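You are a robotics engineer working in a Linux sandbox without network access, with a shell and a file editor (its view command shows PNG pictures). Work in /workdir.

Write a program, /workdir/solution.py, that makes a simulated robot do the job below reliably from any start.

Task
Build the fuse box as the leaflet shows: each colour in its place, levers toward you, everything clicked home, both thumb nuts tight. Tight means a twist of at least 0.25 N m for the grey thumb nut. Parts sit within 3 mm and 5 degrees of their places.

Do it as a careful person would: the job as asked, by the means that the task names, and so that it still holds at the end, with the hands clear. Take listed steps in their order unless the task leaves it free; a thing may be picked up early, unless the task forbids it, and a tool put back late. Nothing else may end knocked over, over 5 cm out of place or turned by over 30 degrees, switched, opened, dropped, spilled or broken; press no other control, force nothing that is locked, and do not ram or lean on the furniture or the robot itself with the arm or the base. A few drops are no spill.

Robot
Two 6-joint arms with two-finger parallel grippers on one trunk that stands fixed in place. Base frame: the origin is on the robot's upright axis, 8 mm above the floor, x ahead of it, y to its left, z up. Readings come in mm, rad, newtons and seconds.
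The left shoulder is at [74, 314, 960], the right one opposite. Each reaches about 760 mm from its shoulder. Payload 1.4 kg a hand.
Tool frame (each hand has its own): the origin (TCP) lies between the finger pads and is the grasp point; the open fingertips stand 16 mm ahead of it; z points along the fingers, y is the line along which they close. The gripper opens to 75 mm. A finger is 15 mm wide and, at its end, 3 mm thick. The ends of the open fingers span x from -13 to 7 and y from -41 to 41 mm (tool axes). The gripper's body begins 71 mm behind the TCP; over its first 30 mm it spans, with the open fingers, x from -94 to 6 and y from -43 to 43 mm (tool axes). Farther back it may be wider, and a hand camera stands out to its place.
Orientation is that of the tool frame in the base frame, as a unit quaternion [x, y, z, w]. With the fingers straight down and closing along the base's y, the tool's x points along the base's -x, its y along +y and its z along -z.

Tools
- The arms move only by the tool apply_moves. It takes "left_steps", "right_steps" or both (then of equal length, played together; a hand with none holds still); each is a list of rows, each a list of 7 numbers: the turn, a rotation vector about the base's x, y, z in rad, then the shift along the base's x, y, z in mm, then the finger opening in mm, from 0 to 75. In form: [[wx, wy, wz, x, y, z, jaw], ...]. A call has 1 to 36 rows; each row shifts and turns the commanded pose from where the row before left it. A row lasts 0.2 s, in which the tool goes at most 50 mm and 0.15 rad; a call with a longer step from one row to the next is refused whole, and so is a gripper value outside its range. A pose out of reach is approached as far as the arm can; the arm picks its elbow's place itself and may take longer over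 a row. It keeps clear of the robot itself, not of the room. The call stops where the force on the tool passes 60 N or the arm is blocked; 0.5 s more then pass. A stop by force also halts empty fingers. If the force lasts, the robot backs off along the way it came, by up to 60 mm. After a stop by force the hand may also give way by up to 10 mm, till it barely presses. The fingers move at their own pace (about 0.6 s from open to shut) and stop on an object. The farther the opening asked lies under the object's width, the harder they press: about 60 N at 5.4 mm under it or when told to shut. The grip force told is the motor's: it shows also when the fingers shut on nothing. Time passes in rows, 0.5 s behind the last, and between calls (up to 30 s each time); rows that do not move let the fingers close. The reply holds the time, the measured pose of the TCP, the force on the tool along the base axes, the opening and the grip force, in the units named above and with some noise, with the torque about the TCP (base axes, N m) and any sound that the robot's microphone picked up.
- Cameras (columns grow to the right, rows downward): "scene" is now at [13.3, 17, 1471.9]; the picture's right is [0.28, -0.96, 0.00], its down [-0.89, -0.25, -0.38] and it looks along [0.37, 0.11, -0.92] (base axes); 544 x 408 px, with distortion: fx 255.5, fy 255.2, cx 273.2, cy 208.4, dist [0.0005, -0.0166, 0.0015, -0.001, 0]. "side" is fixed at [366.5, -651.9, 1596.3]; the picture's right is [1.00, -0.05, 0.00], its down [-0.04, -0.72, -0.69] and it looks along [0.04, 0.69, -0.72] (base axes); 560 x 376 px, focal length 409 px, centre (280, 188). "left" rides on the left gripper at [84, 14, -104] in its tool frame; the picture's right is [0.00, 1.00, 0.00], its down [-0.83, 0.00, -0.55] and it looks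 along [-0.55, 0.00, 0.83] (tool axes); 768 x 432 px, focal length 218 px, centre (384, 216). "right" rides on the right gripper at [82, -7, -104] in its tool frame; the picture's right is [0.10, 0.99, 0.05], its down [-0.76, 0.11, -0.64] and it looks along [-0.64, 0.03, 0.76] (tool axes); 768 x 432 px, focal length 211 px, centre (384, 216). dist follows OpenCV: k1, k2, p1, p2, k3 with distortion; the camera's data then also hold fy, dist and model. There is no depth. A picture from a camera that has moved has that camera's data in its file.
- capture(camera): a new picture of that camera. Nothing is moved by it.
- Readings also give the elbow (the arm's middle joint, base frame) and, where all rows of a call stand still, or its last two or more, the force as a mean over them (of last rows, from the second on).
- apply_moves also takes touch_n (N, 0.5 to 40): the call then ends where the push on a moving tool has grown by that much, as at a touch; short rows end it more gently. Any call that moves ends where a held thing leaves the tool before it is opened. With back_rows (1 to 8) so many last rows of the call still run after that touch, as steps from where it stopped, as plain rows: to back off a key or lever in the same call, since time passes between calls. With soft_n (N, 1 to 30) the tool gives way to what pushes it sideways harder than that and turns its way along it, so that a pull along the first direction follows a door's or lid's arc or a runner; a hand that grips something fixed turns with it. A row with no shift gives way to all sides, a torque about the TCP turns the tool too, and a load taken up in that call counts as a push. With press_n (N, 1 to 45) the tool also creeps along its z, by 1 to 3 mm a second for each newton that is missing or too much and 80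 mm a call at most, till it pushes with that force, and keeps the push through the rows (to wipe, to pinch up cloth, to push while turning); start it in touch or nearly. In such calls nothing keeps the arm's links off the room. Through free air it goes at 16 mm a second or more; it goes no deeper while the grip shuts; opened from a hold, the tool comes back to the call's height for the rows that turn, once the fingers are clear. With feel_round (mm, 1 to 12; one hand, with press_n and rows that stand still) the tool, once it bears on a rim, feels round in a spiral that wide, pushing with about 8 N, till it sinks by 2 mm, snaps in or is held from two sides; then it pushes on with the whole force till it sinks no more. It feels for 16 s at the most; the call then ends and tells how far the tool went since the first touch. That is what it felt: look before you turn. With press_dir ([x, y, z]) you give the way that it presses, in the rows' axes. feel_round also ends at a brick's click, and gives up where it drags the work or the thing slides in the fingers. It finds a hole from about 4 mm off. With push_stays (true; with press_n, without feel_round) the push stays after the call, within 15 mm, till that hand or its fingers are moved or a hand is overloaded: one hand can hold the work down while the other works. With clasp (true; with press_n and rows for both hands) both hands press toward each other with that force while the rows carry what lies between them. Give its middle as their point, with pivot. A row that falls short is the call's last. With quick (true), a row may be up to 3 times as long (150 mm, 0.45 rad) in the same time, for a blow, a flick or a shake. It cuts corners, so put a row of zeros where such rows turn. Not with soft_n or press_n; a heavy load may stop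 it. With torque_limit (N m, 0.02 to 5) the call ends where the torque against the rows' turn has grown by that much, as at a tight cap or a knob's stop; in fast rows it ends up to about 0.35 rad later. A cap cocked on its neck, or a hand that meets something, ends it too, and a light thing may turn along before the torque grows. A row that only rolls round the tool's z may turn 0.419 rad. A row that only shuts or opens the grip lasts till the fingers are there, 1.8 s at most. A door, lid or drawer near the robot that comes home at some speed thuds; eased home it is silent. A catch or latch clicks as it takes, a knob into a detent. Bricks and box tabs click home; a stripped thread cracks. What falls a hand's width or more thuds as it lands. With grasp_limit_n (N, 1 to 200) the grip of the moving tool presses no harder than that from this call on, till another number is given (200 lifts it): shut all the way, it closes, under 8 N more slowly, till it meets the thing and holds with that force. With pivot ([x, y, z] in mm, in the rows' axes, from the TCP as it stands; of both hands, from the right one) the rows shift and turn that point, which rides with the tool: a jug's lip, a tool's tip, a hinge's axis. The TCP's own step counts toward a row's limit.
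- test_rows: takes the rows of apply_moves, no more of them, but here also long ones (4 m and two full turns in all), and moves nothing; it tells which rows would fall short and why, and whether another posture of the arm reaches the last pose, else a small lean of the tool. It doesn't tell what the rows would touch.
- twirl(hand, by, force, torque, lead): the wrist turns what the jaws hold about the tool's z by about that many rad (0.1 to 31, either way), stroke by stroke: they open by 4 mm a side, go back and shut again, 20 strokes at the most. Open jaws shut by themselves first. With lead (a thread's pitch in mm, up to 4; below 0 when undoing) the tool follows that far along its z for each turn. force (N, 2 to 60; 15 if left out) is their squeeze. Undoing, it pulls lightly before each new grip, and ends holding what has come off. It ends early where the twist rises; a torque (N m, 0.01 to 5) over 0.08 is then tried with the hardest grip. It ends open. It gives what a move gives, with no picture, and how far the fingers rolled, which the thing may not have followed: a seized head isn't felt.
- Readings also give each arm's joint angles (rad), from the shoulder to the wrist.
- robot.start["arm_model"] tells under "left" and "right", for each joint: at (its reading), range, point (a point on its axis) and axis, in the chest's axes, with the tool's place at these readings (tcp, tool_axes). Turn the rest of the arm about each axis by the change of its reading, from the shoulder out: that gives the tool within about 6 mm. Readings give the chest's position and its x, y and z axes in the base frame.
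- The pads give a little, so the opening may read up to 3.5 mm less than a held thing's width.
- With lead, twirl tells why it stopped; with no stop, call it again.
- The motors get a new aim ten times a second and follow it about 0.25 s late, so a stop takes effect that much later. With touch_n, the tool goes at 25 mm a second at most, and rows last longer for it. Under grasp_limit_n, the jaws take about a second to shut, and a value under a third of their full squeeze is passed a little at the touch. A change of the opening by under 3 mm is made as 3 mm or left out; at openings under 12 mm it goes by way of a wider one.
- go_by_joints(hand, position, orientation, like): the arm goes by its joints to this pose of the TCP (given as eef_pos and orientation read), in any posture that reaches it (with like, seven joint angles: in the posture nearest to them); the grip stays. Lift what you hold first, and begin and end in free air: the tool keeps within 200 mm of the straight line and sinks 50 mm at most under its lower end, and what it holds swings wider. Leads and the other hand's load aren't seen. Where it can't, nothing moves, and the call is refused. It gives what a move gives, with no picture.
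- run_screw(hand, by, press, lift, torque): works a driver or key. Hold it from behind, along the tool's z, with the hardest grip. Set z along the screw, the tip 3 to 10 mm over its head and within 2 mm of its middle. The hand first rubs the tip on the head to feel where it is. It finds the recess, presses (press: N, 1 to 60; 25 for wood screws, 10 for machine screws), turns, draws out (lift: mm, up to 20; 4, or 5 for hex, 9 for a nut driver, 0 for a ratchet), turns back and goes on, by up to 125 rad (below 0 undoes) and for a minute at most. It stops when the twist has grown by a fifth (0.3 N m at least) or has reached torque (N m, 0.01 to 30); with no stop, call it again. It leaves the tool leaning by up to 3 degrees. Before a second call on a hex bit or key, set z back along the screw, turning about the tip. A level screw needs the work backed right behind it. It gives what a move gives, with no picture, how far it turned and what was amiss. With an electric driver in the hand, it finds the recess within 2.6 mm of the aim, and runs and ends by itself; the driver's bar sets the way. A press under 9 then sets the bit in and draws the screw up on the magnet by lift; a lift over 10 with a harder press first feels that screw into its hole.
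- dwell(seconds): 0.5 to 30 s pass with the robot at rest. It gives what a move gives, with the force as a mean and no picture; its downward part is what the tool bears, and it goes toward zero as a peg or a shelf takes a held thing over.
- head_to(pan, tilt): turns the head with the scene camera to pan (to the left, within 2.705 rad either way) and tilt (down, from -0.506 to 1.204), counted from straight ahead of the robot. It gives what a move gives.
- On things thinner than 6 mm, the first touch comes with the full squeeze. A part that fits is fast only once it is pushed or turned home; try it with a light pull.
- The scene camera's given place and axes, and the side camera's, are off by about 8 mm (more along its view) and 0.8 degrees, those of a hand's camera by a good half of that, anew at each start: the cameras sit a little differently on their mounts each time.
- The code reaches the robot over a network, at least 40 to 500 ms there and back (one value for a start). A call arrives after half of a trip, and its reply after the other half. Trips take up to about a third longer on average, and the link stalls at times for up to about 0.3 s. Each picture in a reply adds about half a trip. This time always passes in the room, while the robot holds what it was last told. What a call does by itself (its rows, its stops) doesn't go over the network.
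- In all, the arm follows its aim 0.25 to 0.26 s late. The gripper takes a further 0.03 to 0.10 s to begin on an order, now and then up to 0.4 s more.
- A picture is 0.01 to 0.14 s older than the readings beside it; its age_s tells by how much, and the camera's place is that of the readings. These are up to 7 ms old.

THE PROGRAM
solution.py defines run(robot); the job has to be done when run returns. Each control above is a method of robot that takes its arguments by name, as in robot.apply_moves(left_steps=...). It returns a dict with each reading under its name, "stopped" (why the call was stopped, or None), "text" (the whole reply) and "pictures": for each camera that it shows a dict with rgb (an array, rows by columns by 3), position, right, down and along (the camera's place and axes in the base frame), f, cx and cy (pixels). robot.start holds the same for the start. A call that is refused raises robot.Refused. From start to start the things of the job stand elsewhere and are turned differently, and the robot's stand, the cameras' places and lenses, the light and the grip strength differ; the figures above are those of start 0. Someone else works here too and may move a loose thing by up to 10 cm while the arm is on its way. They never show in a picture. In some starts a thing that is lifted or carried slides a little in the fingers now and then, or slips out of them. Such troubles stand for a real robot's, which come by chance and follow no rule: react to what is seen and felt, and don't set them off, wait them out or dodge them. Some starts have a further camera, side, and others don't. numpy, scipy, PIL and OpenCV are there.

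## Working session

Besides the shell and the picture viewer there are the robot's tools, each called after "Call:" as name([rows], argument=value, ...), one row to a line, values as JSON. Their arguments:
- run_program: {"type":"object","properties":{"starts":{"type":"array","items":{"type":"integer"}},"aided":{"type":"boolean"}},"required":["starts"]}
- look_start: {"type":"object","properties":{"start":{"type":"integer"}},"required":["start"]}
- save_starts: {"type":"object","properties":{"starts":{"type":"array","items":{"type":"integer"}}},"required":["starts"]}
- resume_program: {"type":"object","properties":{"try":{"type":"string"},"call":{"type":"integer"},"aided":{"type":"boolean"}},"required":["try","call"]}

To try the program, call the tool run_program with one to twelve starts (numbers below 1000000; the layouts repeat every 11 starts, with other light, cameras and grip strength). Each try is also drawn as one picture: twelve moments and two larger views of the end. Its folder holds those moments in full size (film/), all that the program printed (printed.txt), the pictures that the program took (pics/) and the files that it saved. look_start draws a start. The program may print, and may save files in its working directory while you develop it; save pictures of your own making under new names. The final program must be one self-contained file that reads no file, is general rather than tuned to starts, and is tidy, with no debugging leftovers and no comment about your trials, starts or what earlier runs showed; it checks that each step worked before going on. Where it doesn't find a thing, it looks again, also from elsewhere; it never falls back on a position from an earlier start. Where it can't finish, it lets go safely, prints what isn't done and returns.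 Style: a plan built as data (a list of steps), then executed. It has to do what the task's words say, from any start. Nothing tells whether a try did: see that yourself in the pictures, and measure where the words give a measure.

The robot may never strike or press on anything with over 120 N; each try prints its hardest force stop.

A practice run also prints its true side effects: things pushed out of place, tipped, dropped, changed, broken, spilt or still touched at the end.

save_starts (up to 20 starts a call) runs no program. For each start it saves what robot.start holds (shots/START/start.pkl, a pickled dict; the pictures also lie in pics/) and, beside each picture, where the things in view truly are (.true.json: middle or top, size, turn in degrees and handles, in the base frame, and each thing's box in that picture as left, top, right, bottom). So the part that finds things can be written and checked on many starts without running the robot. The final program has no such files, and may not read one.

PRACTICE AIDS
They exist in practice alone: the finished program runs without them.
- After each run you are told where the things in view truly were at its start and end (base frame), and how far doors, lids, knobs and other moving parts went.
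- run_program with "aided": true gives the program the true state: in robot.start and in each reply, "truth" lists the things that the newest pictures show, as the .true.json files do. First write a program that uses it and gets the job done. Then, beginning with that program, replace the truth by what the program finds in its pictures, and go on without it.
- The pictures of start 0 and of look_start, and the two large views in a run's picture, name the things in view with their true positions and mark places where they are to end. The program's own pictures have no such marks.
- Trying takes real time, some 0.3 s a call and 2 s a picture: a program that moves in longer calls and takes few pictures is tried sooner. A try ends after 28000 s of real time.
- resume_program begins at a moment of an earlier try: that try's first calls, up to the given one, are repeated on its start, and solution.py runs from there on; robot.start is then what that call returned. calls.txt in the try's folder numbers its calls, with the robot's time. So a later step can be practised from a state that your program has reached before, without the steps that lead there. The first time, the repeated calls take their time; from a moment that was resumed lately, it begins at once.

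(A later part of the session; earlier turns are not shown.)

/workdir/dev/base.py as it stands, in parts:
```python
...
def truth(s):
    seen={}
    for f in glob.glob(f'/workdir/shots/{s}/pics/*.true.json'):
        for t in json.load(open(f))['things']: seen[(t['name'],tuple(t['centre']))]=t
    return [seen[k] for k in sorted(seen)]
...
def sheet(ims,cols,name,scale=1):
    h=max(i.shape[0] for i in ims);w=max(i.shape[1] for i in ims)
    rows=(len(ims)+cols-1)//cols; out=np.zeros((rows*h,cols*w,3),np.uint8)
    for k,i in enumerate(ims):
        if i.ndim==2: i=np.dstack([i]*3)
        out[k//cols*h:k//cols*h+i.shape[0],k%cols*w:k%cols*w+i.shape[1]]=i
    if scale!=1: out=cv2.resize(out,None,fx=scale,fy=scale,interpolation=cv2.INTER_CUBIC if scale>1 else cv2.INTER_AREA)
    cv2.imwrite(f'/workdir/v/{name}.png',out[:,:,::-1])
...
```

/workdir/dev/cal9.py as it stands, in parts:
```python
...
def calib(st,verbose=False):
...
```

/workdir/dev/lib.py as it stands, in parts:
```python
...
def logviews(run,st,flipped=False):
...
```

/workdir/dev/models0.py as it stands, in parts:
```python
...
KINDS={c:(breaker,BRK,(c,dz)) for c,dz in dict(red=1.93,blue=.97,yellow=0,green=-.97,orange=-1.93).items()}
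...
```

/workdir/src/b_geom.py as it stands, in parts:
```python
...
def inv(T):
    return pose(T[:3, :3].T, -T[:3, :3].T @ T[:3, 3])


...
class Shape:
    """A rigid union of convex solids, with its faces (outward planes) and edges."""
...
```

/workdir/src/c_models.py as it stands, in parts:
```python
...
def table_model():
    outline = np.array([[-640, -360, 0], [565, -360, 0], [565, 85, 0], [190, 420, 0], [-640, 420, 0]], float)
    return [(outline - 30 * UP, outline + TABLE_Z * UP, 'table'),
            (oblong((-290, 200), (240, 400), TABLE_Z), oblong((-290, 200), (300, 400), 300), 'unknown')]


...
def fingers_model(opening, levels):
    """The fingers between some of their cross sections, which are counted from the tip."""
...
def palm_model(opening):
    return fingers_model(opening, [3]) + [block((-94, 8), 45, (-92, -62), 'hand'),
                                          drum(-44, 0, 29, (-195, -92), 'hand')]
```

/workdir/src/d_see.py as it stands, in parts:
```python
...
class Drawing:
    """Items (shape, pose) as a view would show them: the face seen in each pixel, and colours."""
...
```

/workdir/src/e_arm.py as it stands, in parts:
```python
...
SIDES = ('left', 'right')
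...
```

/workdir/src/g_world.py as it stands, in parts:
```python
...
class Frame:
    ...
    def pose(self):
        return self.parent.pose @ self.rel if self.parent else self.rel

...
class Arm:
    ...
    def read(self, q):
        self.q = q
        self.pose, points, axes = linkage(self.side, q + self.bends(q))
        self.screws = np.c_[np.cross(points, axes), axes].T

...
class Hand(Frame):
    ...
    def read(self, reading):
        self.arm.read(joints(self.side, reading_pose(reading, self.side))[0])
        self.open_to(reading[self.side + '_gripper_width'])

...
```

```bash
cd /workdir && cat src/f_find.py src/g_world.py
```

```text
# --------------------------------------------------------------------------------------------
# Finding things by their colours
# --------------------------------------------------------------------------------------------

LEVELS, DARKEST, STEP = 56, np.log(25), np.log(281 / 25) / 56


@cache
def paint_odds():
    """For each paint and colour code: the log odds of that paint against just anything."""
    levels = DARKEST + (np.arange(LEVELS, dtype=np.float32) + 0.5) * STEP
    hues = np.stack(np.meshgrid(levels, levels, levels, indexing='ij'), -1).reshape(-1, 3) @ HUE_AXES
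    table = []
    for name, rgb in PAINTS.items():
        loose = 0.05 + 0.13 * np.linalg.norm((np.log(np.array(rgb) + 25) @ HUE_AXES)[1:])
        shades = np.minimum(np.geomspace(*SHADES.get(name, (0.4, 1.15)), 7)[:, None] * rgb, 255)
        spread = np.array([0.25, loose, loose], np.float32)
        far = np.min([(((hues - hue) / spread) ** 2).sum(1)
                      for hue in (np.log(shades + 25) @ HUE_AXES).astype(np.float32)], axis=0)
        table.append(np.maximum(3 - far / 2, -1.5) * (name != 'unknown'))
    return np.array(table, np.float32)


def balance(view, drawing):
    """Gains for the colour channels that make the known white things white."""
    white = cv2.erode(np.isin(drawing.paint, PAINT['white'])[drawing.face].astype(np.uint8),
                      np.ones((5, 5), np.uint8))[::drawing.fine, ::drawing.fine] > 0
    seen = view.raw[white]
    seen = seen[seen.max(1) < 250]
    if len(seen) < 200:
        return None
    cast = np.median(seen / seen.mean(1, keepdims=True), axis=0)
    return np.array(PAINTS['white']) / cast / np.clip(np.percentile(view.raw[white].mean(1), 85), 150, 250)


class Search:
    """Looks in several views for what the known items leave unexplained."""

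    def __init__(self, views, items_in, ground):
        self.views, self.items_in, self.ground = views, items_in, ground
        self.chance = np.random.default_rng(1)
        self.codes = []
        for view in views:
            level = np.clip((np.log(view.rgb + 25) - DARKEST) / STEP, 0, LEVELS - 1).astype(np.int32)
            self.codes.append((level[..., 0] * LEVELS + level[..., 1]) * LEVELS + level[..., 2])
        self.explain()

    def explain(self):
        self.known, self.nearness = [], []
        for view, code in zip(self.views, self.codes):
            drawing = Drawing(view, self.items_in(view), fine=1)
            paint = drawing.paint[drawing.face]
            odds = np.where(paint > 0, paint_odds()[paint, code], 2).astype(np.float32)
            self.known.append(np.maximum(cv2.dilate(odds, np.ones((2, 2), np.uint8)), 0))
            self.nearness.append(drawing.nearness)

    def score(self, shape, poses, count=240):
        """From -1 to 1: how much better the pictures are explained with the shape at each pose."""
        points, normals, paints = (a[:count] for a in shape.dots)
        points, normals = np.c_[points, np.ones(len(points))].T.astype(np.float32), normals.T.astype(np.float32)
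        total, weight = np.zeros(len(poses)), np.full(len(poses), 0.05 * len(paints))
        for view, code, known, nearness in zip(self.views, self.codes, self.known, self.nearness):
            M = (inv(view.pose) @ poses)[:, :3].astype(np.float32)
            middle = view.pixels(M[:, :, 3])
            some = np.flatnonzero((M[:, 2, 3] > 40) & (abs(middle - view.centre) < view.size * 0.55).all(1))
            local, facing = M[some] @ points, M[some, :, :3] @ normals
            near = 1 / np.maximum(local[:, 2], 10)
            u, v = ((local[:, k] * near * view.f + view.centre[k]).astype(np.int32) for k in (0, 1))
            inside = (u >= 0) & (u < view.size[0]) & (v >= 0) & (v < view.size[1])
            at = (v * view.size[0] + u) * inside
            share = np.maximum(-(local * facing).sum(1), 0) * near ** 2 * view.f
            share *= inside & (nearness.take(at) * (local[:, 2] - 12) < 1)
            gain = np.clip((paint_odds()[paints, code.take(at)] - known.take(at)) / 2.5, -1, 1)
            total[some] += (share * gain).sum(1)
            weight[some] += share.sum(1)
        return total / weight

    def guesses(self, shape, rests, paint, count):
        """Resting poses that put a point of this paint on an unexplained pixel of its colour."""
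        index, poses = PAINT[paint], []
        points = shape.dots[0][shape.dots[2] == index]
        for view, code, known in zip(self.views, self.codes, self.known):
            likely = cv2.erode((paint_odds()[index][code] - known > 1).astype(np.uint8), np.ones((2, 2), np.uint8))
            pixels = np.argwhere(likely)[:, ::-1] + 0.5
            if len(pixels):
                n = count // len(self.views)
                odds = np.linalg.norm(view.on_level(pixels, self.ground.level + 30) - view.pose[:3, 3], axis=1)
                odds = np.where(odds < 900, odds, 1e-3)
                pixels = pixels[self.chance.choice(len(pixels), n, p=odds / odds.sum())]
                T = np.tile(np.eye(4), (n, 1, 1))
                heading = Rotation.from_rotvec(self.chance.uniform(0, 2 * np.pi, (n, 1)) * UP).as_matrix()
                T[:, :3, :3] = heading @ np.array(rests)[self.chance.integers(len(rests), size=n), :3, :3]
                arm = np.einsum('nij,nj->ni', T[:, :3, :3], points[self.chance.integers(len(points), size=n)])
                rise = arm[:, 2:] - (T[:, 2, :3] @ shape.corners.T).min(1, keepdims=True)
                level = self.ground.under(view.on_level(pixels, self.ground.level + rise))
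                T[:, :3, 3] = view.on_level(pixels, level[:, None] + rise) - arm
                poses.append(T[self.ground.holds(T[:, :3, 3])])
        return np.concatenate(poses) if poses else np.zeros((0, 4, 4))

    def improve(self, shape, T):
        """Climbs from a pose to the best one nearby."""
        middle = shift(shape.middle)
        for size in (1.0, 0.8, 0.6, 0.45, 0.3, 0.2):
            lever = 1 / max(shape.radius, 15)
            steps = self.chance.normal(size=(160, 6)) * [5, 5, 2.5, 2 * lever, 2 * lever, 8 * lever] * size
            steps[0] = 0
            poses = np.tile(T @ middle, (len(steps), 1, 1))
            poses[:, :3, :3] = Rotation.from_rotvec(steps[:, 3:]).as_matrix() @ poses[:, :3, :3]
            poses[:, :3, 3] += steps[:, :3]
            best = np.argsort(-self.score(shape, poses @ inv(middle), 140))[:5]
            T = nudge(T @ middle, steps[best].mean(0)) @ inv(middle)
        return T

    def candidates(self, shape, rests, paint, count):
        """The best poses for a shape, each with its score."""
        poses = self.guesses(shape, rests, paint, 5000)
        poses = poses[np.argsort(-self.score(shape, poses, 50))[:400]]
        poses = poses[np.argsort(-self.score(shape, poses))]
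        found = []
        while len(poses) and len(found) < count:
            found.append(self.improve(shape, poses[0]))
            away = np.linalg.norm((poses - poses[0])[:, :3] @ [*shape.middle, 1], axis=1)
            alike = (poses[:, :3, :3] * poses[0, :3, :3]).sum((1, 2)) > 2
            poses = poses[(away > 0.4 * shape.radius) | ~alike]
        return [(self.score(shape, T[None])[0], T) for T in found]

    def settle(self, shape, T):
        """Fits a pose to the edges in the views.  Gives it with the share of edges that were found."""
        middle = shift(shape.middle)
        for reach in (6, 3, 2):
            sets = [Edges(Drawing(view, [(shape, T)] + self.items_in(view), view.window([(shape, T)], 8)), 0, reach)
                    for view in self.views if view.shows(apply(T, shape.middle))]
            sets = [edges for edges in sets if len(edges.points)]
            if not sets:
                return T, 0.0

            def poses_of(x):
                return [inv(edges.view.pose) @ nudge(T @ middle, x) @ inv(middle) for edges in sets]

            x, _, support = adjust(sets, poses_of, np.zeros(6), [4, 4, 2, 0.04, 0.04, 0.15], reach)
            T = nudge(T @ middle, x) @ inv(middle)
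        return T, sum(support) / (sum(len(edges.points) for edges in sets) + 10)


def from_above(view, image, z, x, y):
    """The image laid onto the level z, in steps of 3 mm."""
    X, Y = np.meshgrid(np.arange(*x, 3.0), np.arange(*y, 3.0), indexing='ij')
    return np.log(sample(image, view.project(np.dstack([X, Y, np.full(X.shape, z)]))) + 25)


def find_base(view, shapes, guess, distance, turns):
    """The base's rough pose near a guess, by comparing top views.  Gives the likeness and the pose."""
    x, y, z = guess[:3, 3].round() + 8 * UP
    seen = from_above(view, view.rgb, z, (x - 120 - distance, x + 120 + distance),
                      (y - 150 - distance, y + 150 + distance))
    found = []
    for angle in turns:
        T = guess @ turn('z', angle)
        drawn = Drawing(view, [(shape, T) for shape in shapes], fine=1).rgb
        model = from_above(view, drawn, z, (x - 120, x + 120), (y - 150, y + 150))
        _, likeness, _, (j, i) = cv2.minMaxLoc(cv2.matchTemplate(seen, model, cv2.TM_CCOEFF_NORMED))
        found.append((likeness, shift(3 * i - distance, 3 * j - distance, 0) @ T))
    return max(found, key=lambda pair: pair[0])


# --------------------------------------------------------------------------------------------
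# What is where: one Kalman filter over the arms' errors and the poses of all things
# --------------------------------------------------------------------------------------------

STATES = 1 + 6 * 32     # the kit's scale, then blocks of six numbers


def spread(mm, degrees, level=1.0):
    """Six standard deviations.  A small `level` is for a thing that stays flat on what bears it."""
    return np.array([mm, mm, mm * level, degrees * DEG * level, degrees * DEG * level, degrees * DEG])


class Frame:
    """An uncertain pose, kept relative to whatever carries it."""

    def __init__(self, slot, parent=None, rel=None):
        self.slot, self.parent, self.rel = slot, parent, rel

    @property
    def pose(self):
        return self.parent.pose @ self.rel if self.parent else self.rel

    def motion(self):
        """How each state moves this frame."""
        J = self.parent.motion() if self.parent else np.zeros((6, STATES))
        J[:, self.slot] += screws(self.pose)
        return J

    def correct(self, change):
        if self.rel is not None:
            self.rel = self.rel @ twist(change[self.slot])


class Thing(Frame):
    """A frame with a shape.  `shown` edge points were looked for last, and the share `support` found."""

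    def __init__(self, slot, kind, shape):
        super().__init__(slot)
        self.kind, self.shape, self.shown, self.support = kind, shape, 0, 0.0

    @property
    def centre(self):
        return apply(self.pose, self.shape.middle)

    @property
    def seen(self):
        return self.shown >= 12 and self.support >= 0.2


class Arm:
    """An arm whose joints truly stand off their readings, by an offset and by sagging."""

    def __init__(self, slot, side):
        self.slot, self.side = slot, side
        self.errors = np.r_[np.zeros(6), 0, 0.08, 0, 0.32, 0.15, 0] * DEG
        self.q = self.pose = self.screws = None

    def bends(self, q):
        return self.errors[:6] + self.errors[6:] * torques(self.side, q)

    def read(self, q):
        self.q = q
        self.pose, points, axes = linkage(self.side, q + self.bends(q))
        self.screws = np.c_[np.cross(points, axes), axes].T

    def motion(self):
        J = np.zeros((6, STATES))
        J[:, self.slot] = np.c_[self.screws, self.screws * torques(self.side, self.q)]
        return J

    def correct(self, change):
        self.errors = self.errors + change[self.slot]
        self.read(self.q)


class Hand(Frame):
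    """The true tool frame of an arm, with its camera and its fingers."""

    def __init__(self, world, side, start):
        super().__init__(world.claim(), Arm(world.claim(12), side), np.eye(4))
        self.side, self.arm, self.width = side, self.parent, None
        self.mount = inv(reading_pose(start, side)) @ View(start['pictures'][side]).told
        self.camera = Frame(world.claim(), self, self.mount)
        self.fingers = Thing(world.claim(), 'fingers', None)
        self.fingers.parent, self.fingers.rel = self, np.eye(4)
        self.gain, self.palette = np.ones(3, np.float32), np.array(list(PAINTS.values()), np.float32)
        self.read(start)
        self.looked_from = self.arm.q

    def read(self, reading):
        self.arm.read(joints(self.side, reading_pose(reading, self.side))[0])
        self.open_to(reading[self.side + '_gripper_width'])

    def open_to(self, width):
        if self.width is None or abs(width - self.width) > 0.05:
            self.width = width
            self.fingers.shape, self.palm = Shape(fingers_model(width, range(3))), Shape(palm_model(width))

    def reach(self, T):
        """The joint readings that put the tool truly at these poses, and the margin of reach."""
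        T = T @ inv(self.rel)
        q = joints(self.side, T, self.arm.bends(self.arm.q))[0] if T.ndim == 2 else self.arm.q
        return joints(self.side, T, self.arm.bends(q))

    def items(self):
        return [(self.fingers.shape, self.pose), (self.palm, self.pose)]


def reading_pose(reading, side):
    return pose(Rotation.from_quat(reading[side + '_orientation']).as_matrix(), reading[side + '_eef_pos'])


class World:
    def __init__(self, start):
        self.scale, self.cov, self.claimed = 1.0, np.zeros((STATES, STATES)), 1
        self.hands = {side: Hand(self, side, start) for side in SIDES}
        self.table = Shape(table_model())
        self.things = [Thing(self.claim(), name, Shape(kind.solids))
                       for name, kind in KINDS.items() for _ in range(kind.count)]
        self.board, self.base, *self.parts = self.things

    def claim(self, count=6):
        self.claimed += count
        return slice(self.claimed - count, self.claimed)

    def doubt(self):
        """Keeps the estimates of the arms, the board and the base, but trusts them no more than at first."""
        deviations = np.zeros(STATES)
        deviations[0] = 0.03
        for hand in self.hands.values():
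            deviations[hand.arm.slot] = np.array([2, 1, 1, 2.5, 2, 2.5, 0, 0.04, 0.08, 0.1, 0.3, 0]) * DEG
            deviations[hand.camera.slot] = spread(3.5, 0.5)
        deviations[self.board.slot] = spread(20, 3) * [1, 1, 0.6, 0.01, 0.01, 1]
        deviations[self.base.slot] = spread(1.5, 1, 0.05)
        self.cov = np.diag(deviations ** 2)

    def known(self):
        return [thing for thing in self.things if thing.rel is not None]

    def items(self, without=()):
        return [(t.shape, t.pose) for t in self.known() if t not in without] + [(self.table, self.board.pose)]

    def put(self, thing, T, parent, deviations, about=None):
        """Gives a thing a new pose and carrier (T None: it is lost)."""
        thing.parent, thing.rel = parent, T if T is None or parent is None else inv(parent.pose) @ T
        self.cov[thing.slot] = self.cov[:, thing.slot] = 0
        if T is not None:
            self.loosen(thing, deviations, about)

    def loosen(self, frame, deviations, about=None):
        """Allows for a motion along and about the axes of `about` (by default upright, at its centre)."""
        A = screws(inv(frame.pose) @ (shift(frame.centre) if about is None else about)) * deviations
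        self.cov[frame.slot, frame.slot] += A @ A.T

    def relative_motion(self, frame, other):
        return screws(inv(frame.pose)) @ (frame.motion() - other.motion())

    def correct(self, change):
        for hand in self.hands.values():
            for frame in (hand.arm, hand, hand.camera):
                frame.correct(change)
        for thing in self.things:
            thing.correct(change)
        if change[0]:
            self.scale *= 1 + change[0]
            for thing in self.things:
                thing.shape = Shape(KINDS[thing.kind].solids, self.scale)

    def fix_scale(self):
        self.cov -= np.outer(self.cov[0], self.cov[0]) / self.cov[0, 0]
        self.cov[0] = self.cov[:, 0] = 0

    def enter(self, hand, view):
        """Puts the hand where it took the view.  What is unexplained of its pose fades as it moves."""
        hand.arm.read(joints(hand.side, view.told @ inv(hand.mount))[0])
        keep = 0.95 * np.exp(-np.linalg.norm(hand.arm.q - hand.looked_from) / 0.6)
        hand.rel, hand.looked_from = twist(keep * gap(np.eye(4), hand.rel)), hand.arm.q
        self.cov[hand.slot] *= keep
        self.cov[:, hand.slot] *= keep
        self.loosen(hand, spread(0.6, 0.2) * np.sqrt(1 - keep ** 2), hand.pose @ shift(WRIST))
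        view.pose, view.own = hand.camera.pose, hand.items()

    def assume(self, hand, thing, T):
        """Shifts the estimates so that the hand's camera has the thing about where T appears now."""
        J = self.relative_motion(thing, hand.camera)
        S = J @ self.cov @ J.T + np.diag(spread(3, 3, 5) ** 2)
        self.correct(self.cov @ J.T @ np.linalg.solve(S, gap(np.eye(4), inv(thing.pose) @ T)))

    def observe(self, hand, view):
        """Fits everything that the view shows to its edges, and corrects the estimates by that."""
        moved, things = np.zeros(STATES), [hand.fingers] + self.known()
        others = [(hand.palm, hand.pose), (self.table, self.board.pose)]
        others += [item for other in self.hands.values() if other is not hand for item in other.items()]
        for limit in (12, 10, 8, 6, 4, 3):
            view.pose, others[0] = hand.camera.pose, (hand.palm, hand.pose)
            drawing = Drawing(view, [(thing.shape, thing.pose) for thing in things] + others)
            sights = {thing: self._sight(hand, thing, drawing, i, limit) for i, thing in enumerate(things)}
            used = [thing for thing in things if thing.shown >= 12]
            while used:
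                J = np.vstack([sights[thing][0] for thing in used])
                S = J @ self.cov @ J.T + np.diag(np.tile(spread(0.2, 0.15) ** 2, len(used)))
                x, information, support = adjust([[sights[t][1]] for t in used], [t.pose for t in used], -J @ moved, S)
                for thing, share in zip(used, support):
                    thing.support = share
                if all(thing.seen for thing in used) or abs(x).max() > 8:
                    break
                used = [thing for thing in used if thing.seen]
            if not used:
                self.correct(-moved)
                break
            change = self.cov @ J.T @ np.linalg.solve(S, x + J @ moved) - moved
            self.correct(change)
            moved += change
            if abs(x.reshape(-1, 6) * [1, 1, 1, 50, 50, 50]).max() < 1.2:
                break
        if used:
            gain = J.T @ information @ np.linalg.solve(np.eye(len(S)) + S @ information, J)
            self.cov -= self.cov @ (gain + gain.T) / 2 @ self.cov
        view.pose, view.own = hand.camera.pose, hand.items()

    def _sight(self, hand, thing, drawing, index, limit):
        """How the states move a thing in the picture, and its edges, sought as far off as it may be."""
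        J = self.relative_motion(thing, hand.camera)
        eye = apply(inv(thing.pose), drawing.view.pose[:3, 3])
        if thing is not hand.fingers:
            J[:3, 0] = eye
        variance = np.diag(J @ self.cov @ J.T)
        doubt = np.sqrt(variance[:3].max() + variance[3:].max() * min(thing.shape.radius, 150) ** 2)
        edges = Edges(drawing, index, int(np.clip(2 + 2.5 * doubt * drawing.view.f / np.linalg.norm(eye), 3, limit)))
        thing.shown, thing.support = len(edges.points), 0.0
        return J, edges
```

```bash
cd /workdir && cat dev/lib.py dev/base.py dev/cal9.py dev/rec.py dev/simple2.py; ls runs runs/009_start4 shots | head -120
```

```text
import sys,time,os; sys.path.insert(0,'/workdir/dev')
from base import *
for f in sorted(glob.glob('/workdir/src/*.py'),key=lambda f:f.replace('_',' ')): exec(compile(open(f).read(),f,'exec'))
toolpose=reading_pose
def rundir(run,start=None): return glob.glob(f'/workdir/runs/{run:03d}_start'+('*' if start is None else str(start)))[0]
def overlay(v,E,s=2,win=None,Ms=None):
    o=cv2.resize(v.rgb.astype(np.uint8),None,fx=s,fy=s,interpolation=cv2.INTER_CUBIC)
    for j,e in enumerate(E):
        off=e.places-(e.pixels*e.normal).sum(1)[:,None]; g=(e.trust*np.exp(-.5*off**2)).max(1) if len(off) else []
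        for p,q in zip(e.pixels,g): cv2.circle(o,(int((p[0]*s-.5)*16),int((p[1]*s-.5)*16)),16 if s>=2 else 8,(0,255,0) if q>.25 else (255,0,0),-1,cv2.LINE_AA,4)
    if win: o=o[int(win[1]*s):int(win[3]*s),int(win[0]*s):int(win[2]*s)]
    return o
def loadlog(run,start=None):
    L=[]
    for f in sorted(glob.glob(rundir(run,start)+'/log[0-9]*.pkl')): L+=pickle.load(open(f,'rb'))
    return L
def decode(p): return dict(p,rgb=cv2.imdecode(p['rgb'],1)[:,:,::-1].copy())
def logviews(run,st,flipped=False):
    out=[]; last=None
    for e in loadlog(run,st):
        if 'left_eef_pos' in e['r']: last=e['r']
        if e['name']=='capture':
            for c,p in e['r']['pictures'].items():
                p=decode(p); v=View(flip(p) if flipped and c in SIDES else p); v.cam=c; v.last=last; v.e=e; v.pic=p
                if c in SIDES: v.tool=toolpose(last,c); v.w=last[c+'_gripper_width']
                out.append(v)
    return out
import numpy as np, pickle, cv2, json, glob
from scipy.spatial.transform import Rotation as Rot
np.set_printoptions(precision=3,suppress=True,linewidth=160)
def shot(s): return pickle.load(open(f'/workdir/shots/{s}/start.pkl','rb'))
def truth(s):
    seen={}
    for f in glob.glob(f'/workdir/shots/{s}/pics/*.true.json'):
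        for t in json.load(open(f))['things']: seen[(t['name'],tuple(t['centre']))]=t
    return [seen[k] for k in sorted(seen)]
def ray(p,uv):
    K=np.array([[p['f'],0,p['cx']],[0,p.get('fy',p['f']),p['cy']],[0,0,1.]])
    n=cv2.undistortPoints(np.array([[uv]],float),K,np.array(p.get('dist',np.zeros(5)),float))[0,0]
    d=n[0]*p['right']+n[1]*p['down']+p['along']; return d/np.linalg.norm(d)
def tri(obs):
    A=np.zeros((3,3));b=np.zeros(3)
    for p,uv in obs:
        d=ray(p,uv);M=np.eye(3)-np.outer(d,d);A+=M;b+=M@p['position']
    return np.linalg.solve(A,b)
def onz(p,uv,z):
    d=ray(p,uv); return p['position']+d*(z-p['position'][2])/d[2]
def loadpics(run):
    return [list(r['pictures'].values())[0] for r in pickle.load(open(glob.glob(f'/workdir/runs/{run:03d}_*')[0]+'/log.pkl','rb')) if r['pictures']]
def sheet(ims,cols,name,scale=1):
    h=max(i.shape[0] for i in ims);w=max(i.shape[1] for i in ims)
    rows=(len(ims)+cols-1)//cols; out=np.zeros((rows*h,cols*w,3),np.uint8)
    for k,i in enumerate(ims):
        if i.ndim==2: i=np.dstack([i]*3)
        out[k//cols*h:k//cols*h+i.shape[0],k%cols*w:k%cols*w+i.shape[1]]=i
    if scale!=1: out=cv2.resize(out,None,fx=scale,fy=scale,interpolation=cv2.INTER_CUBIC if scale>1 else cv2.INTER_AREA)
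    cv2.imwrite(f'/workdir/v/{name}.png',out[:,:,::-1])
def zoom(img,x0,y0,x1,y1,s,grid=20,gain=1,gamma=1):
    o=cv2.resize(np.ascontiguousarray(img[y0:y1,x0:x1]),None,fx=s,fy=s,interpolation=cv2.INTER_CUBIC)
    o=np.clip(255*(o/255.*gain)**gamma,0,255).astype(np.uint8)
    if grid:
        for x in range((x0//grid+1)*grid,x1,grid):
            X=int((x-x0+.5)*s); cv2.line(o,(X,0),(X,8),(255,0,0),1); cv2.putText(o,str(x),(X-12,20),0,.4,(255,0,0),1)
            for y in range((y0//grid+1)*grid,y1,grid): cv2.circle(o,(X,int((y-y0+.5)*s)),1,(255,0,0),-1)
        for y in range((y0//grid+1)*grid,y1,grid):
            Y=int((y-y0+.5)*s); cv2.line(o,(0,Y),(8,Y),(255,0,0),1); cv2.putText(o,str(y),(10,Y+4),0,.4,(255,0,0),1)
    return o
def flip(p):
    q=dict(p); q['rgb']=np.ascontiguousarray(p['rgb'][::-1,::-1]); q['right']=-p['right']; q['down']=-p['down']; return q
def plot(series,title='',w=320,h=260,ylim=None):
    im=np.full((h,w,3),255,np.uint8); X=np.concatenate([s[0] for s in series]); Y=np.concatenate([s[1] for s in series])
    x0,x1=X.min(),X.max()+1e-9; y0,y1=ylim or (Y.min(),Y.max()+1e-9)
    f=lambda x,y:(int(10+(x-x0)/(x1-x0)*(w-20)),int(h-15-(y-y0)/(y1-y0)*(h-30)))
    cv2.line(im,f(x0,0),f(x1,0),(200,200,200)); cv2.line(im,f(0,y0),f(0,y1),(200,200,200))
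    for k,(x,y) in enumerate(series):
        c=tuple(int(a) for a in cv2.cvtColor(np.uint8([[[k*47%180,255,200]]]),cv2.COLOR_HSV2RGB)[0,0])
        for a,b in zip(x,y): cv2.circle(im,f(a,b),2,c,-1)
    cv2.putText(im,f'{title} x {x0:.2f}..{x1:.2f} y {y0:.1f}..{y1:.1f}',(3,11),0,.4,(0,0,0)); cv2.rectangle(im,(0,0),(w-1,h-1),(0,0,0)); return im
exec(open('/workdir/dev/lib.py').read())
def calib(st,verbose=False):
    S0=loadlog(9,st)[0]['r']; S0['pictures']={c:decode(p) for c,p in S0['pictures'].items()}
    W=World(S0); V=logviews(9,st); shapes=[W.base.shape,W.board.shape,W.table]
    sc,B=find_base(V[0],shapes,shift(480,50,748)@turn('z',-90),330,range(-32,33,4))
    W.put(W.board,B,None,spread(1,1)); W.put(W.base,B,W.board,spread(1,1)); V=V[1:]
    for rep in range(2):
        W.doubt(); first=set(); o=[]
        for v in V:
            h=W.hands[v.cam]; h.open_to(v.w); W.enter(h,v); t=time.time()
            if rep==0 and h not in first:
                first.add(h); sc,T=find_base(v,shapes,W.base.pose,90,range(-9,10,3)); W.assume(h,W.base,T)
            before=inv(W.base.pose)@h.camera.pose
            W.observe(h,v); d=apart(before@shift(0,0,130),inv(W.base.pose)@h.camera.pose@shift(0,0,130))
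            o.append(f'{W.base.support:.2f}/{W.board.support:.2f}/{h.fingers.support:.2f}:{d[0]:.1f},{d[1]:.1f}')
        if verbose or rep: print(st,rep,round(W.scale,4),W.board.pose[:3,3].round(1),round(time.time()-t,2),' '.join(o) if verbose else '',flush=True)
    W.fix_scale()
    return W,V
if __name__=='__main__':
    for st in map(int,sys.argv[1:]):
        calib(st,True); print('true scale',[t['size'][0]/248 for t in truth(st) if 'cover' in t['name']])

import pickle, time
class Rec:
    """dev only: records calls and replies in small files"""
    def __init__(s, robot):
        s._r = robot; s.start = robot.start; s.Refused = robot.Refused; s.log = []; s.n = 0; s.part = 0; s.size = 0; s.tag = ''
        s._add('start', {}, robot.start)
    def _add(s, name, kw, r):
        d = {k: v for k, v in r.items() if k != 'pictures'}; d['pictures'] = {}
        for c, p in (r.get('pictures') or {}).items():
            q = dict(p); q['rgb'] = cv2.imencode('.jpg', np.asarray(p['rgb'])[:, :, ::-1], [cv2.IMWRITE_JPEG_QUALITY, 96, cv2.IMWRITE_JPEG_SAMPLING_FACTOR, cv2.IMWRITE_JPEG_SAMPLING_FACTOR_444])[1]
            d['pictures'][c] = q; s.size += q['rgb'].size
        s.log.append(dict(n=s.n, name=name, kw=kw, r=d, tag=s.tag)); s.n += 1; s.size += 3000
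    def note(s, **kw):
        s.log[-1].update(kw)
    def flush(s):
        pickle.dump(s.log, open(f'log{s.part:02d}.pkl', 'wb')); s.part += 1; s.log = []; s.size = 0
    def __getattr__(s, name):
        def call(**kw):
            if s.size > 12e6: s.flush()
            r = getattr(s._r, name)(**kw); s._add(name, kw, r); return r
        return call
import pickle
def orient(head=0,pitch=0,roll=0): return turn('z',head)@turn('y',180-pitch)@turn('z',roll)
def toolpose(r,h): return pose(Rotation.from_quat(r[h+'_orientation']).as_matrix(),r[h+'_eef_pos'])
def aimed(h,p,pitch,roll=0,side=0):
    d=np.array(p)-ROOT[h]; return shift(p)@turn('z',np.degrees(np.arctan2(d[1],d[0])))@turn('x',side)@orient(0,pitch,roll)
class Sim:
    def __init__(s,robot):
        s.r=robot; s.last=robot.start; s.log=[]; s.cur={h:toolpose(s.last,h) for h in SIDES}; s.jaw={h:75 for h in SIDES}
    def run(s,h,Ts,hold=2,quiet=True,**kw):
        rows=[]
        for T in Ts:
            g=gap(s.cur[h],T); rows.append([*g[3:],*g[:3],s.jaw[h]]); s.cur[h]=T
        rows+=[[0]*6+[s.jaw[h]]]*hold
        for i in range(0,len(rows),36): r=s.r.apply_moves(**{h+'_steps':rows[i:i+36]},**kw)
        s.last=r
        extra=[l for l in r['text'].split('\n') if not any(k in l for k in('clock','_eef','_orient','_force','_mean','_ft_','_gripper','_joint a','_elbow','chest','head pan','joints allow'))]
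        g=gap(s.cur[h],toolpose(r,h))
        if not quiet or r['stopped'] or extra: print(h,s.cur[h][:3,3].round(1),'err',g[:3].round(1),np.degrees(g[3:]).round(1),'F',r[h+'_wrist_force'],'w',r[h+'_gripper_width'],r[h+'_grasp_force'],r['stopped'],extra)
        if 'out of reach' in r['text'] or r['stopped']: s.cur[h]=toolpose(r,h)
        return r
    def path(s,h,A,T):
        a,b=joints(h,A)[0],joints(h,T)[0]
        for n in range(1,200):
            P=linkage(h,np.linspace(a,b,n+1))[0]
            if all(d<45 and w<7.8 for d,w in (apart(u,v) for u,v in zip(P,P[1:]))): return P[1:]
    def go(s,h,T,jaw=None,**kw):
        if jaw is not None: s.jaw[h]=jaw
        assert joints(h,T)[1]>0,(h,T)
        return s.run(h,s.path(h,s.cur[h],T),**kw)
    def line(s,h,T,jaw=None,step=30,**kw):
        if jaw is not None: s.jaw[h]=jaw
        g=gap(s.cur[h],T); n=int(max(np.linalg.norm(g[:3])/step,np.linalg.norm(g[3:])/.12))+1
        return s.run(h,[nudge(s.cur[h],g*k/n) for k in range(1,n+1)],**kw)
    def snap(s,c,tag=''):
        r=s.r.capture(camera=c); r['tag']=tag; r['last']={k:v for k,v in s.last.items() if k!='pictures'}; s.log.append(r); return r
    def save(s): pickle.dump(s.log,open('log.pkl','wb'))
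def park(h): return aimed(h,[230,520 if h=='left' else -520,960],0)
runs:
002_start1
003_start0
004_start0
006_start0
007_start0
008_start1
008_start10
008_start3
008_start4
008_start6
008_start7
009_start0
009_start1
009_start10
009_start2
009_start3
009_start4
009_start5
009_start6
009_start7
009_start8
009_start9

runs/009_start4:
calls.txt
film
film.png
log00.pkl
pics
printed.txt
solution.py

shots:
0
1
10
1001
11
12
14
16
19
2
22
23
25
27
3
30
33
34
4
44
5
5000
6
7
77777
8
9
```

View /workdir/start0/pics/000_side.png

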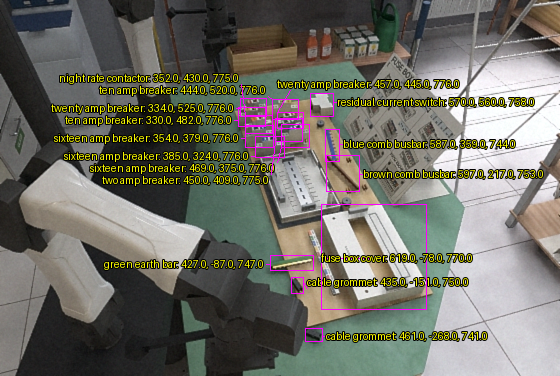

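```bash
cd /workdir && export OMP_NUM_THREADS=1 && cat > /tmp/a.py <<'E'
exec(open('/workdir/dev/lib.py').read())
V=logviews(9,4,True)
print([(v.cam,round(v.w) if v.cam in SIDES else 0) for v in V])
sheet([v.rgb.astype(np.uint8) for v in [V[i] for i in (1,4,5,6,7,8,12,14)]],2,'a')
E
python3 /tmp/a.py
```

```text
[('scene', 0), ('left', 75), ('left', 50), ('left', 25), ('left', 0), ('left', 75), ('left', 75), ('left', 10), ('left', 75), ('right', 75), ('right', 50), ('right', 25), ('right', 0), ('right', 75), ('right', 75), ('right', 10), ('right', 75)]
```

View /workdir/v/a.png

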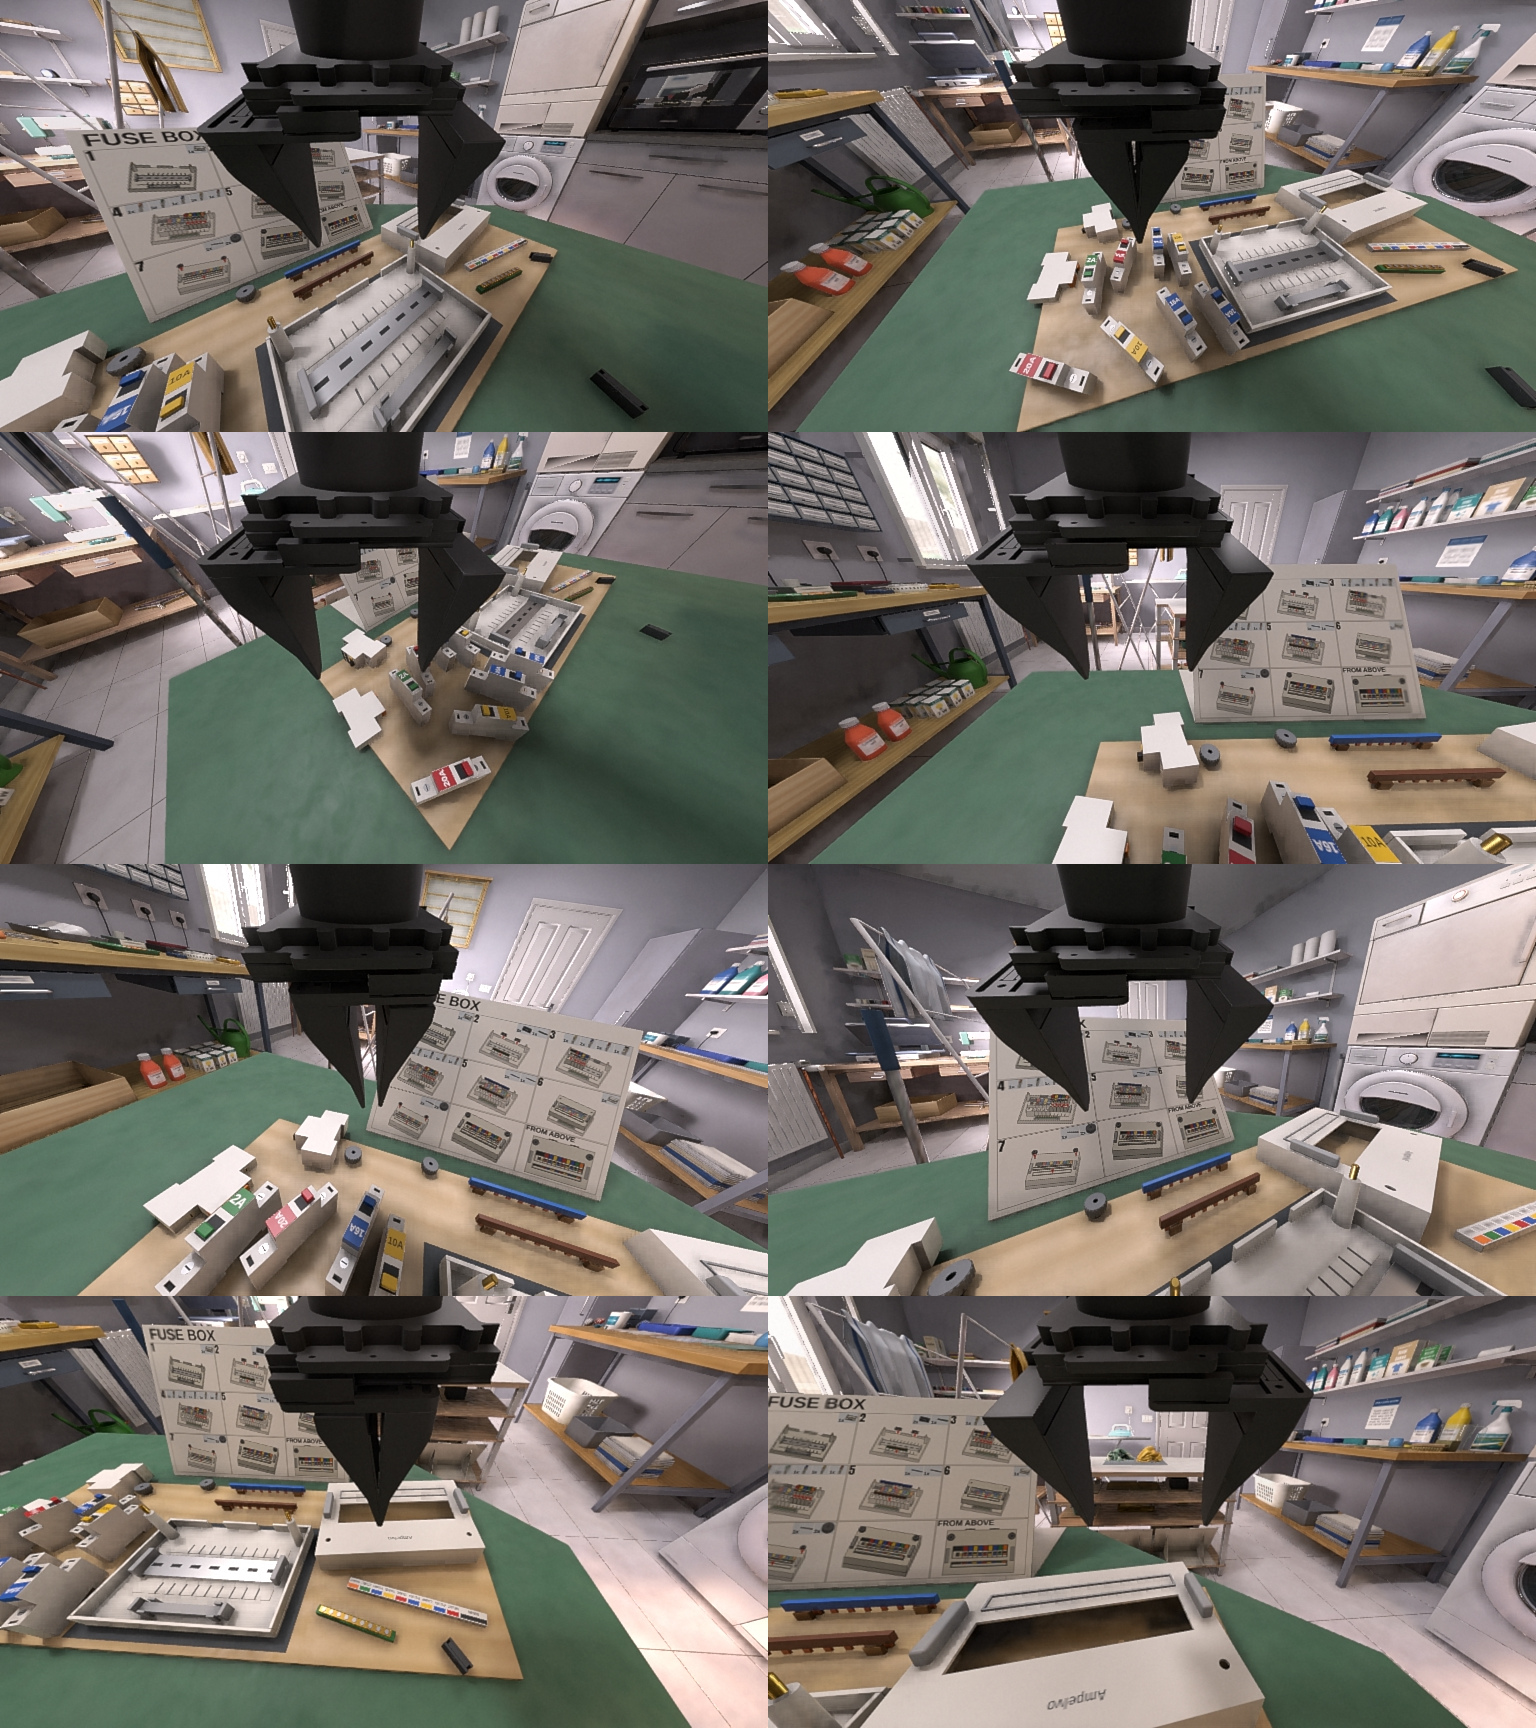

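```bash
cd /workdir && export OMP_NUM_THREADS=1 && cat dev/init8.py && cat > /tmp/a.py <<'E'
exec(open('/workdir/dev/lib.py').read())
for t in truth(4): print(t['name'],t['centre'],t['size'],t.get('turn'),[k for k in t if k not in('name','centre','size')])
E
python3 /tmp/a.py
```

```text
exec(open('/workdir/dev/det8.py').read().split("if __name__")[0])
def guided(st):
    V,tr=load8(st); known=[(Shape(box(**BOX)),I),(Shape(bench(**BENCH)),I),(Shape(table()),I)]
    prep(V,known)
    U=[v for v in V if v.tag=='survey']+[V[0],V[16],V[26],V[31]]
    for v in U: v.rgb=v.rgb.astype(np.float32)
    known.append((Shape([block((-300,180),(232,240),(-10,300),'unknown')]),I))
    S=Search(U,lambda v:known+occl(v,v.sc),Gr()); found=[]; rng=np.random.default_rng(0); off=[]
    for k in 'cover grommet earth bluebar brownbar blue green red yellow orange rcd'.split():
        sh=kshape(k)
        for n,K,t in tr:
            if not n.startswith(NAMES[k]): continue
            rests=[I] if t['tilt']<45 else (SX if k in('bluebar','brownbar','earth','grommet') else SY)
            P=[]
            for R in rests:
                for a in ([0] if t['tilt']<45 else [0,90,180,270]):
                    for j in range(500):
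                        P.append(shift(rng.normal(size=3)*([5,5,2] if len(off)>2 else [9,9,3] if off else [15,15,3])+(np.median(off[-5:],0)*[1,1,0] if off else 0))@K@turn('z',a+rng.normal()*2)@R@shift(-sh.middle))
            P=np.array(P); s=S.score(sh,P); j=s.argmax(); T=S.improve(sh,P[j]); found.append((k,T))
            print(st,k,t['tilt'],j//500,round(s[j],2),round(S.score(sh,T[None])[0],2),(apply(T,sh.middle)-K[:3,3]).round(0),T[2,:3].round(2))
            known.append((sh,T)); off.append(apply(T,sh.middle)-K[:3,3])
        S.explain()
    S.ground.holds=lambda p:(abs(p[:,0])<410)&(p[:,1]>-110)&(p[:,1]<210)
    for k in('strip','nut','nut'):
        sh=kshape(k); s,T=max(S.candidates(sh,LOOK[k][0][:1],LOOK[k][1],8),key=lambda c:c[0]); print(k,s,T[:3,3].round(0)); found.append((k,T)); known.append((sh,T)); S.explain()
    pickle.dump(found,open(f'/workdir/dev/found{st}.pkl','wb'))
    ims=[]
    for v in U[:6]: ims+=[v.rgb.astype(np.uint8),Drawing(v,known+occl(v,v.sc)).rgb.astype(np.uint8)]
    sheet(ims,2,f'det{st}',.8)
for st in map(int,sys.argv[1:]): guided(st)
blue comb busbar [693.0, 48.0, 767.0] [154.0, 6.0, 19.0] None ['yaw', 'tilt', 'foot_top_z', 'box']
brown comb busbar [644.0, 41.0, 767.0] [154.0, 6.0, 19.0] None ['yaw', 'tilt', 'foot_top_z', 'box']
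cable grommet [336.0, -155.0, 753.0] [34.0, 11.0, 17.0] None ['yaw', 'tilt', 'foot_top_z', 'box']
cable grommet [471.0, -320.0, 762.0] [34.0, 11.0, 17.0] None ['yaw', 'tilt', 'foot_top_z', 'box']
fuse box cover [655.0, -222.0, 782.0] [243.0, 162.0, 57.0] None ['yaw', 'tilt', 'foot_top_z', 'box']
green earth bar [483.0, -197.0, 761.0] [105.0, 11.0, 15.0] None ['yaw', 'tilt', 'foot_top_z', 'box']
night rate contactor [534.0, 417.0, 762.0] [17.0, 86.0, 66.0] None ['yaw', 'tilt', 'foot_top_z', 'box']
residual current switch [647.0, 361.0, 770.0] [34.0, 86.0, 70.0] None ['yaw', 'tilt', 'foot_top_z', 'box']
sixteen amp breaker [436.0, 228.0, 788.0] [17.0, 86.0, 68.0] None ['yaw', 'tilt', 'foot_top_z', 'box']
sixteen amp breaker [439.0, 174.0, 788.0] [17.0, 86.0, 68.0] None ['yaw', 'tilt', 'foot_top_z', 'box']
sixteen amp breaker [556.0, 242.0, 788.0] [17.0, 86.0, 68.0] None ['yaw', 'tilt', 'foot_top_z', 'box']
ten amp breaker [412.0, 291.0, 787.0] [17.0, 86.0, 68.0] None ['yaw', 'tilt', 'foot_top_z', 'box']
ten amp breaker [538.0, 208.0, 787.0] [17.0, 86.0, 68.0] None ['yaw', 'tilt', 'foot_top_z', 'box']
twenty amp breaker [397.0, 378.0, 788.0] [17.0, 86.0, 69.0] None ['yaw', 'tilt', 'foot_top_z', 'box']
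twenty amp breaker [536.0, 300.0, 788.0] [17.0, 86.0, 69.0] None ['yaw', 'tilt', 'foot_top_z']
two amp breaker [508.0, 347.0, 787.0] [17.0, 86.0, 67.0] None ['yaw', 'tilt', 'foot_top_z', 'box']
```

```bash
cd /workdir && export OMP_NUM_THREADS=1 && cat > dev/cache9.py <<'E'
exec(open('/workdir/dev/cal9.py').read().split("if __name__")[0])
for st in map(int,sys.argv[1:]):
    W,V=calib(st)
    pickle.dump(dict(scale=W.scale,board=W.board.pose,base=W.base.pose,poses=[v.pose for v in V],tools=[v.own[0][1] for v in V]),open(f'/workdir/dev/c9_{st}.pkl','wb'))
E
(python3 dev/cache9.py 0 1 2 3 4 5 & python3 dev/cache9.py 6 7 8 9 10; wait)
cat >> dev/lib.py <<'E'
def load9(st):
    """views of run 9 in the board's frame"""
    C=pickle.load(open(f'/workdir/dev/c9_{st}.pkl','rb')); V=logviews(9,st)[1:]; K=inv(C['board'])
    for v,P,T in zip(V,C['poses'],C['tools']):
        v.pose=K@P; v.own=[(Shape(fingers_model(v.w,range(3))),K@T),(Shape(palm_model(v.w)),K@T)]
    sh={k:Shape(KINDS[k].solids,C['scale']) for k in KINDS}
    return V,sh,[(sh['board'],np.eye(4)),(sh['base'],K@C['base']),(Shape(table_model()),np.eye(4))],C
E
cat > /tmp/a.py <<'E'
exec(open('/workdir/dev/lib.py').read())
NM=dict(earth='earth bar',bluebar='blue busbar',brownbar='brown busbar',rcd='switch')
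st=4
V,sh,known,C=load9(st); sc=C['scale']
F=[(NM.get(k,k),pose(T[:3,:3],T[:3,3]*sc)) for k,T in pickle.load(open(f'/workdir/dev/found{st}.pkl','rb'))]
ims=[]
for v in (V[3],V[6],V[11]):
    ims+=[v.rgb.astype(np.uint8)[::-1,::-1],Drawing(v,known+v.own+[(sh[k],T) for k,T in F]).rgb.astype(np.uint8)[::-1,::-1]]
sheet(ims,2,'a')
E
python3 /tmp/a.py
```

```text
6 1 1.0317 [486.8  72.8 745.8] 0.06 
0 1 1.0015 [477.7 178.  745.3] 0.11 
1 1 1.0255 [458.6 229.9 746.3] 0.06 
7 1 0.9625 [474.5  29.5 748. ] 0.06 
2 1 1.0229 [452.5 141.2 749.7] 0.06 
8 1 1.0172 [454.5 233.8 754.7] 0.06 
3 1 0.9899 [ 485.8 -121.6  719. ] 0.18 
9 1 0.9736 [475.1 216.7 739.2] 0.06 
4 1 0.9852 [512.1   9.2 756.1] 0.06 
10 1 1.0231 [490.5  22.7 749.7] 0.12 
5 1 0.9601 [ 477.3 -109.5  744.2] 0.05 
```

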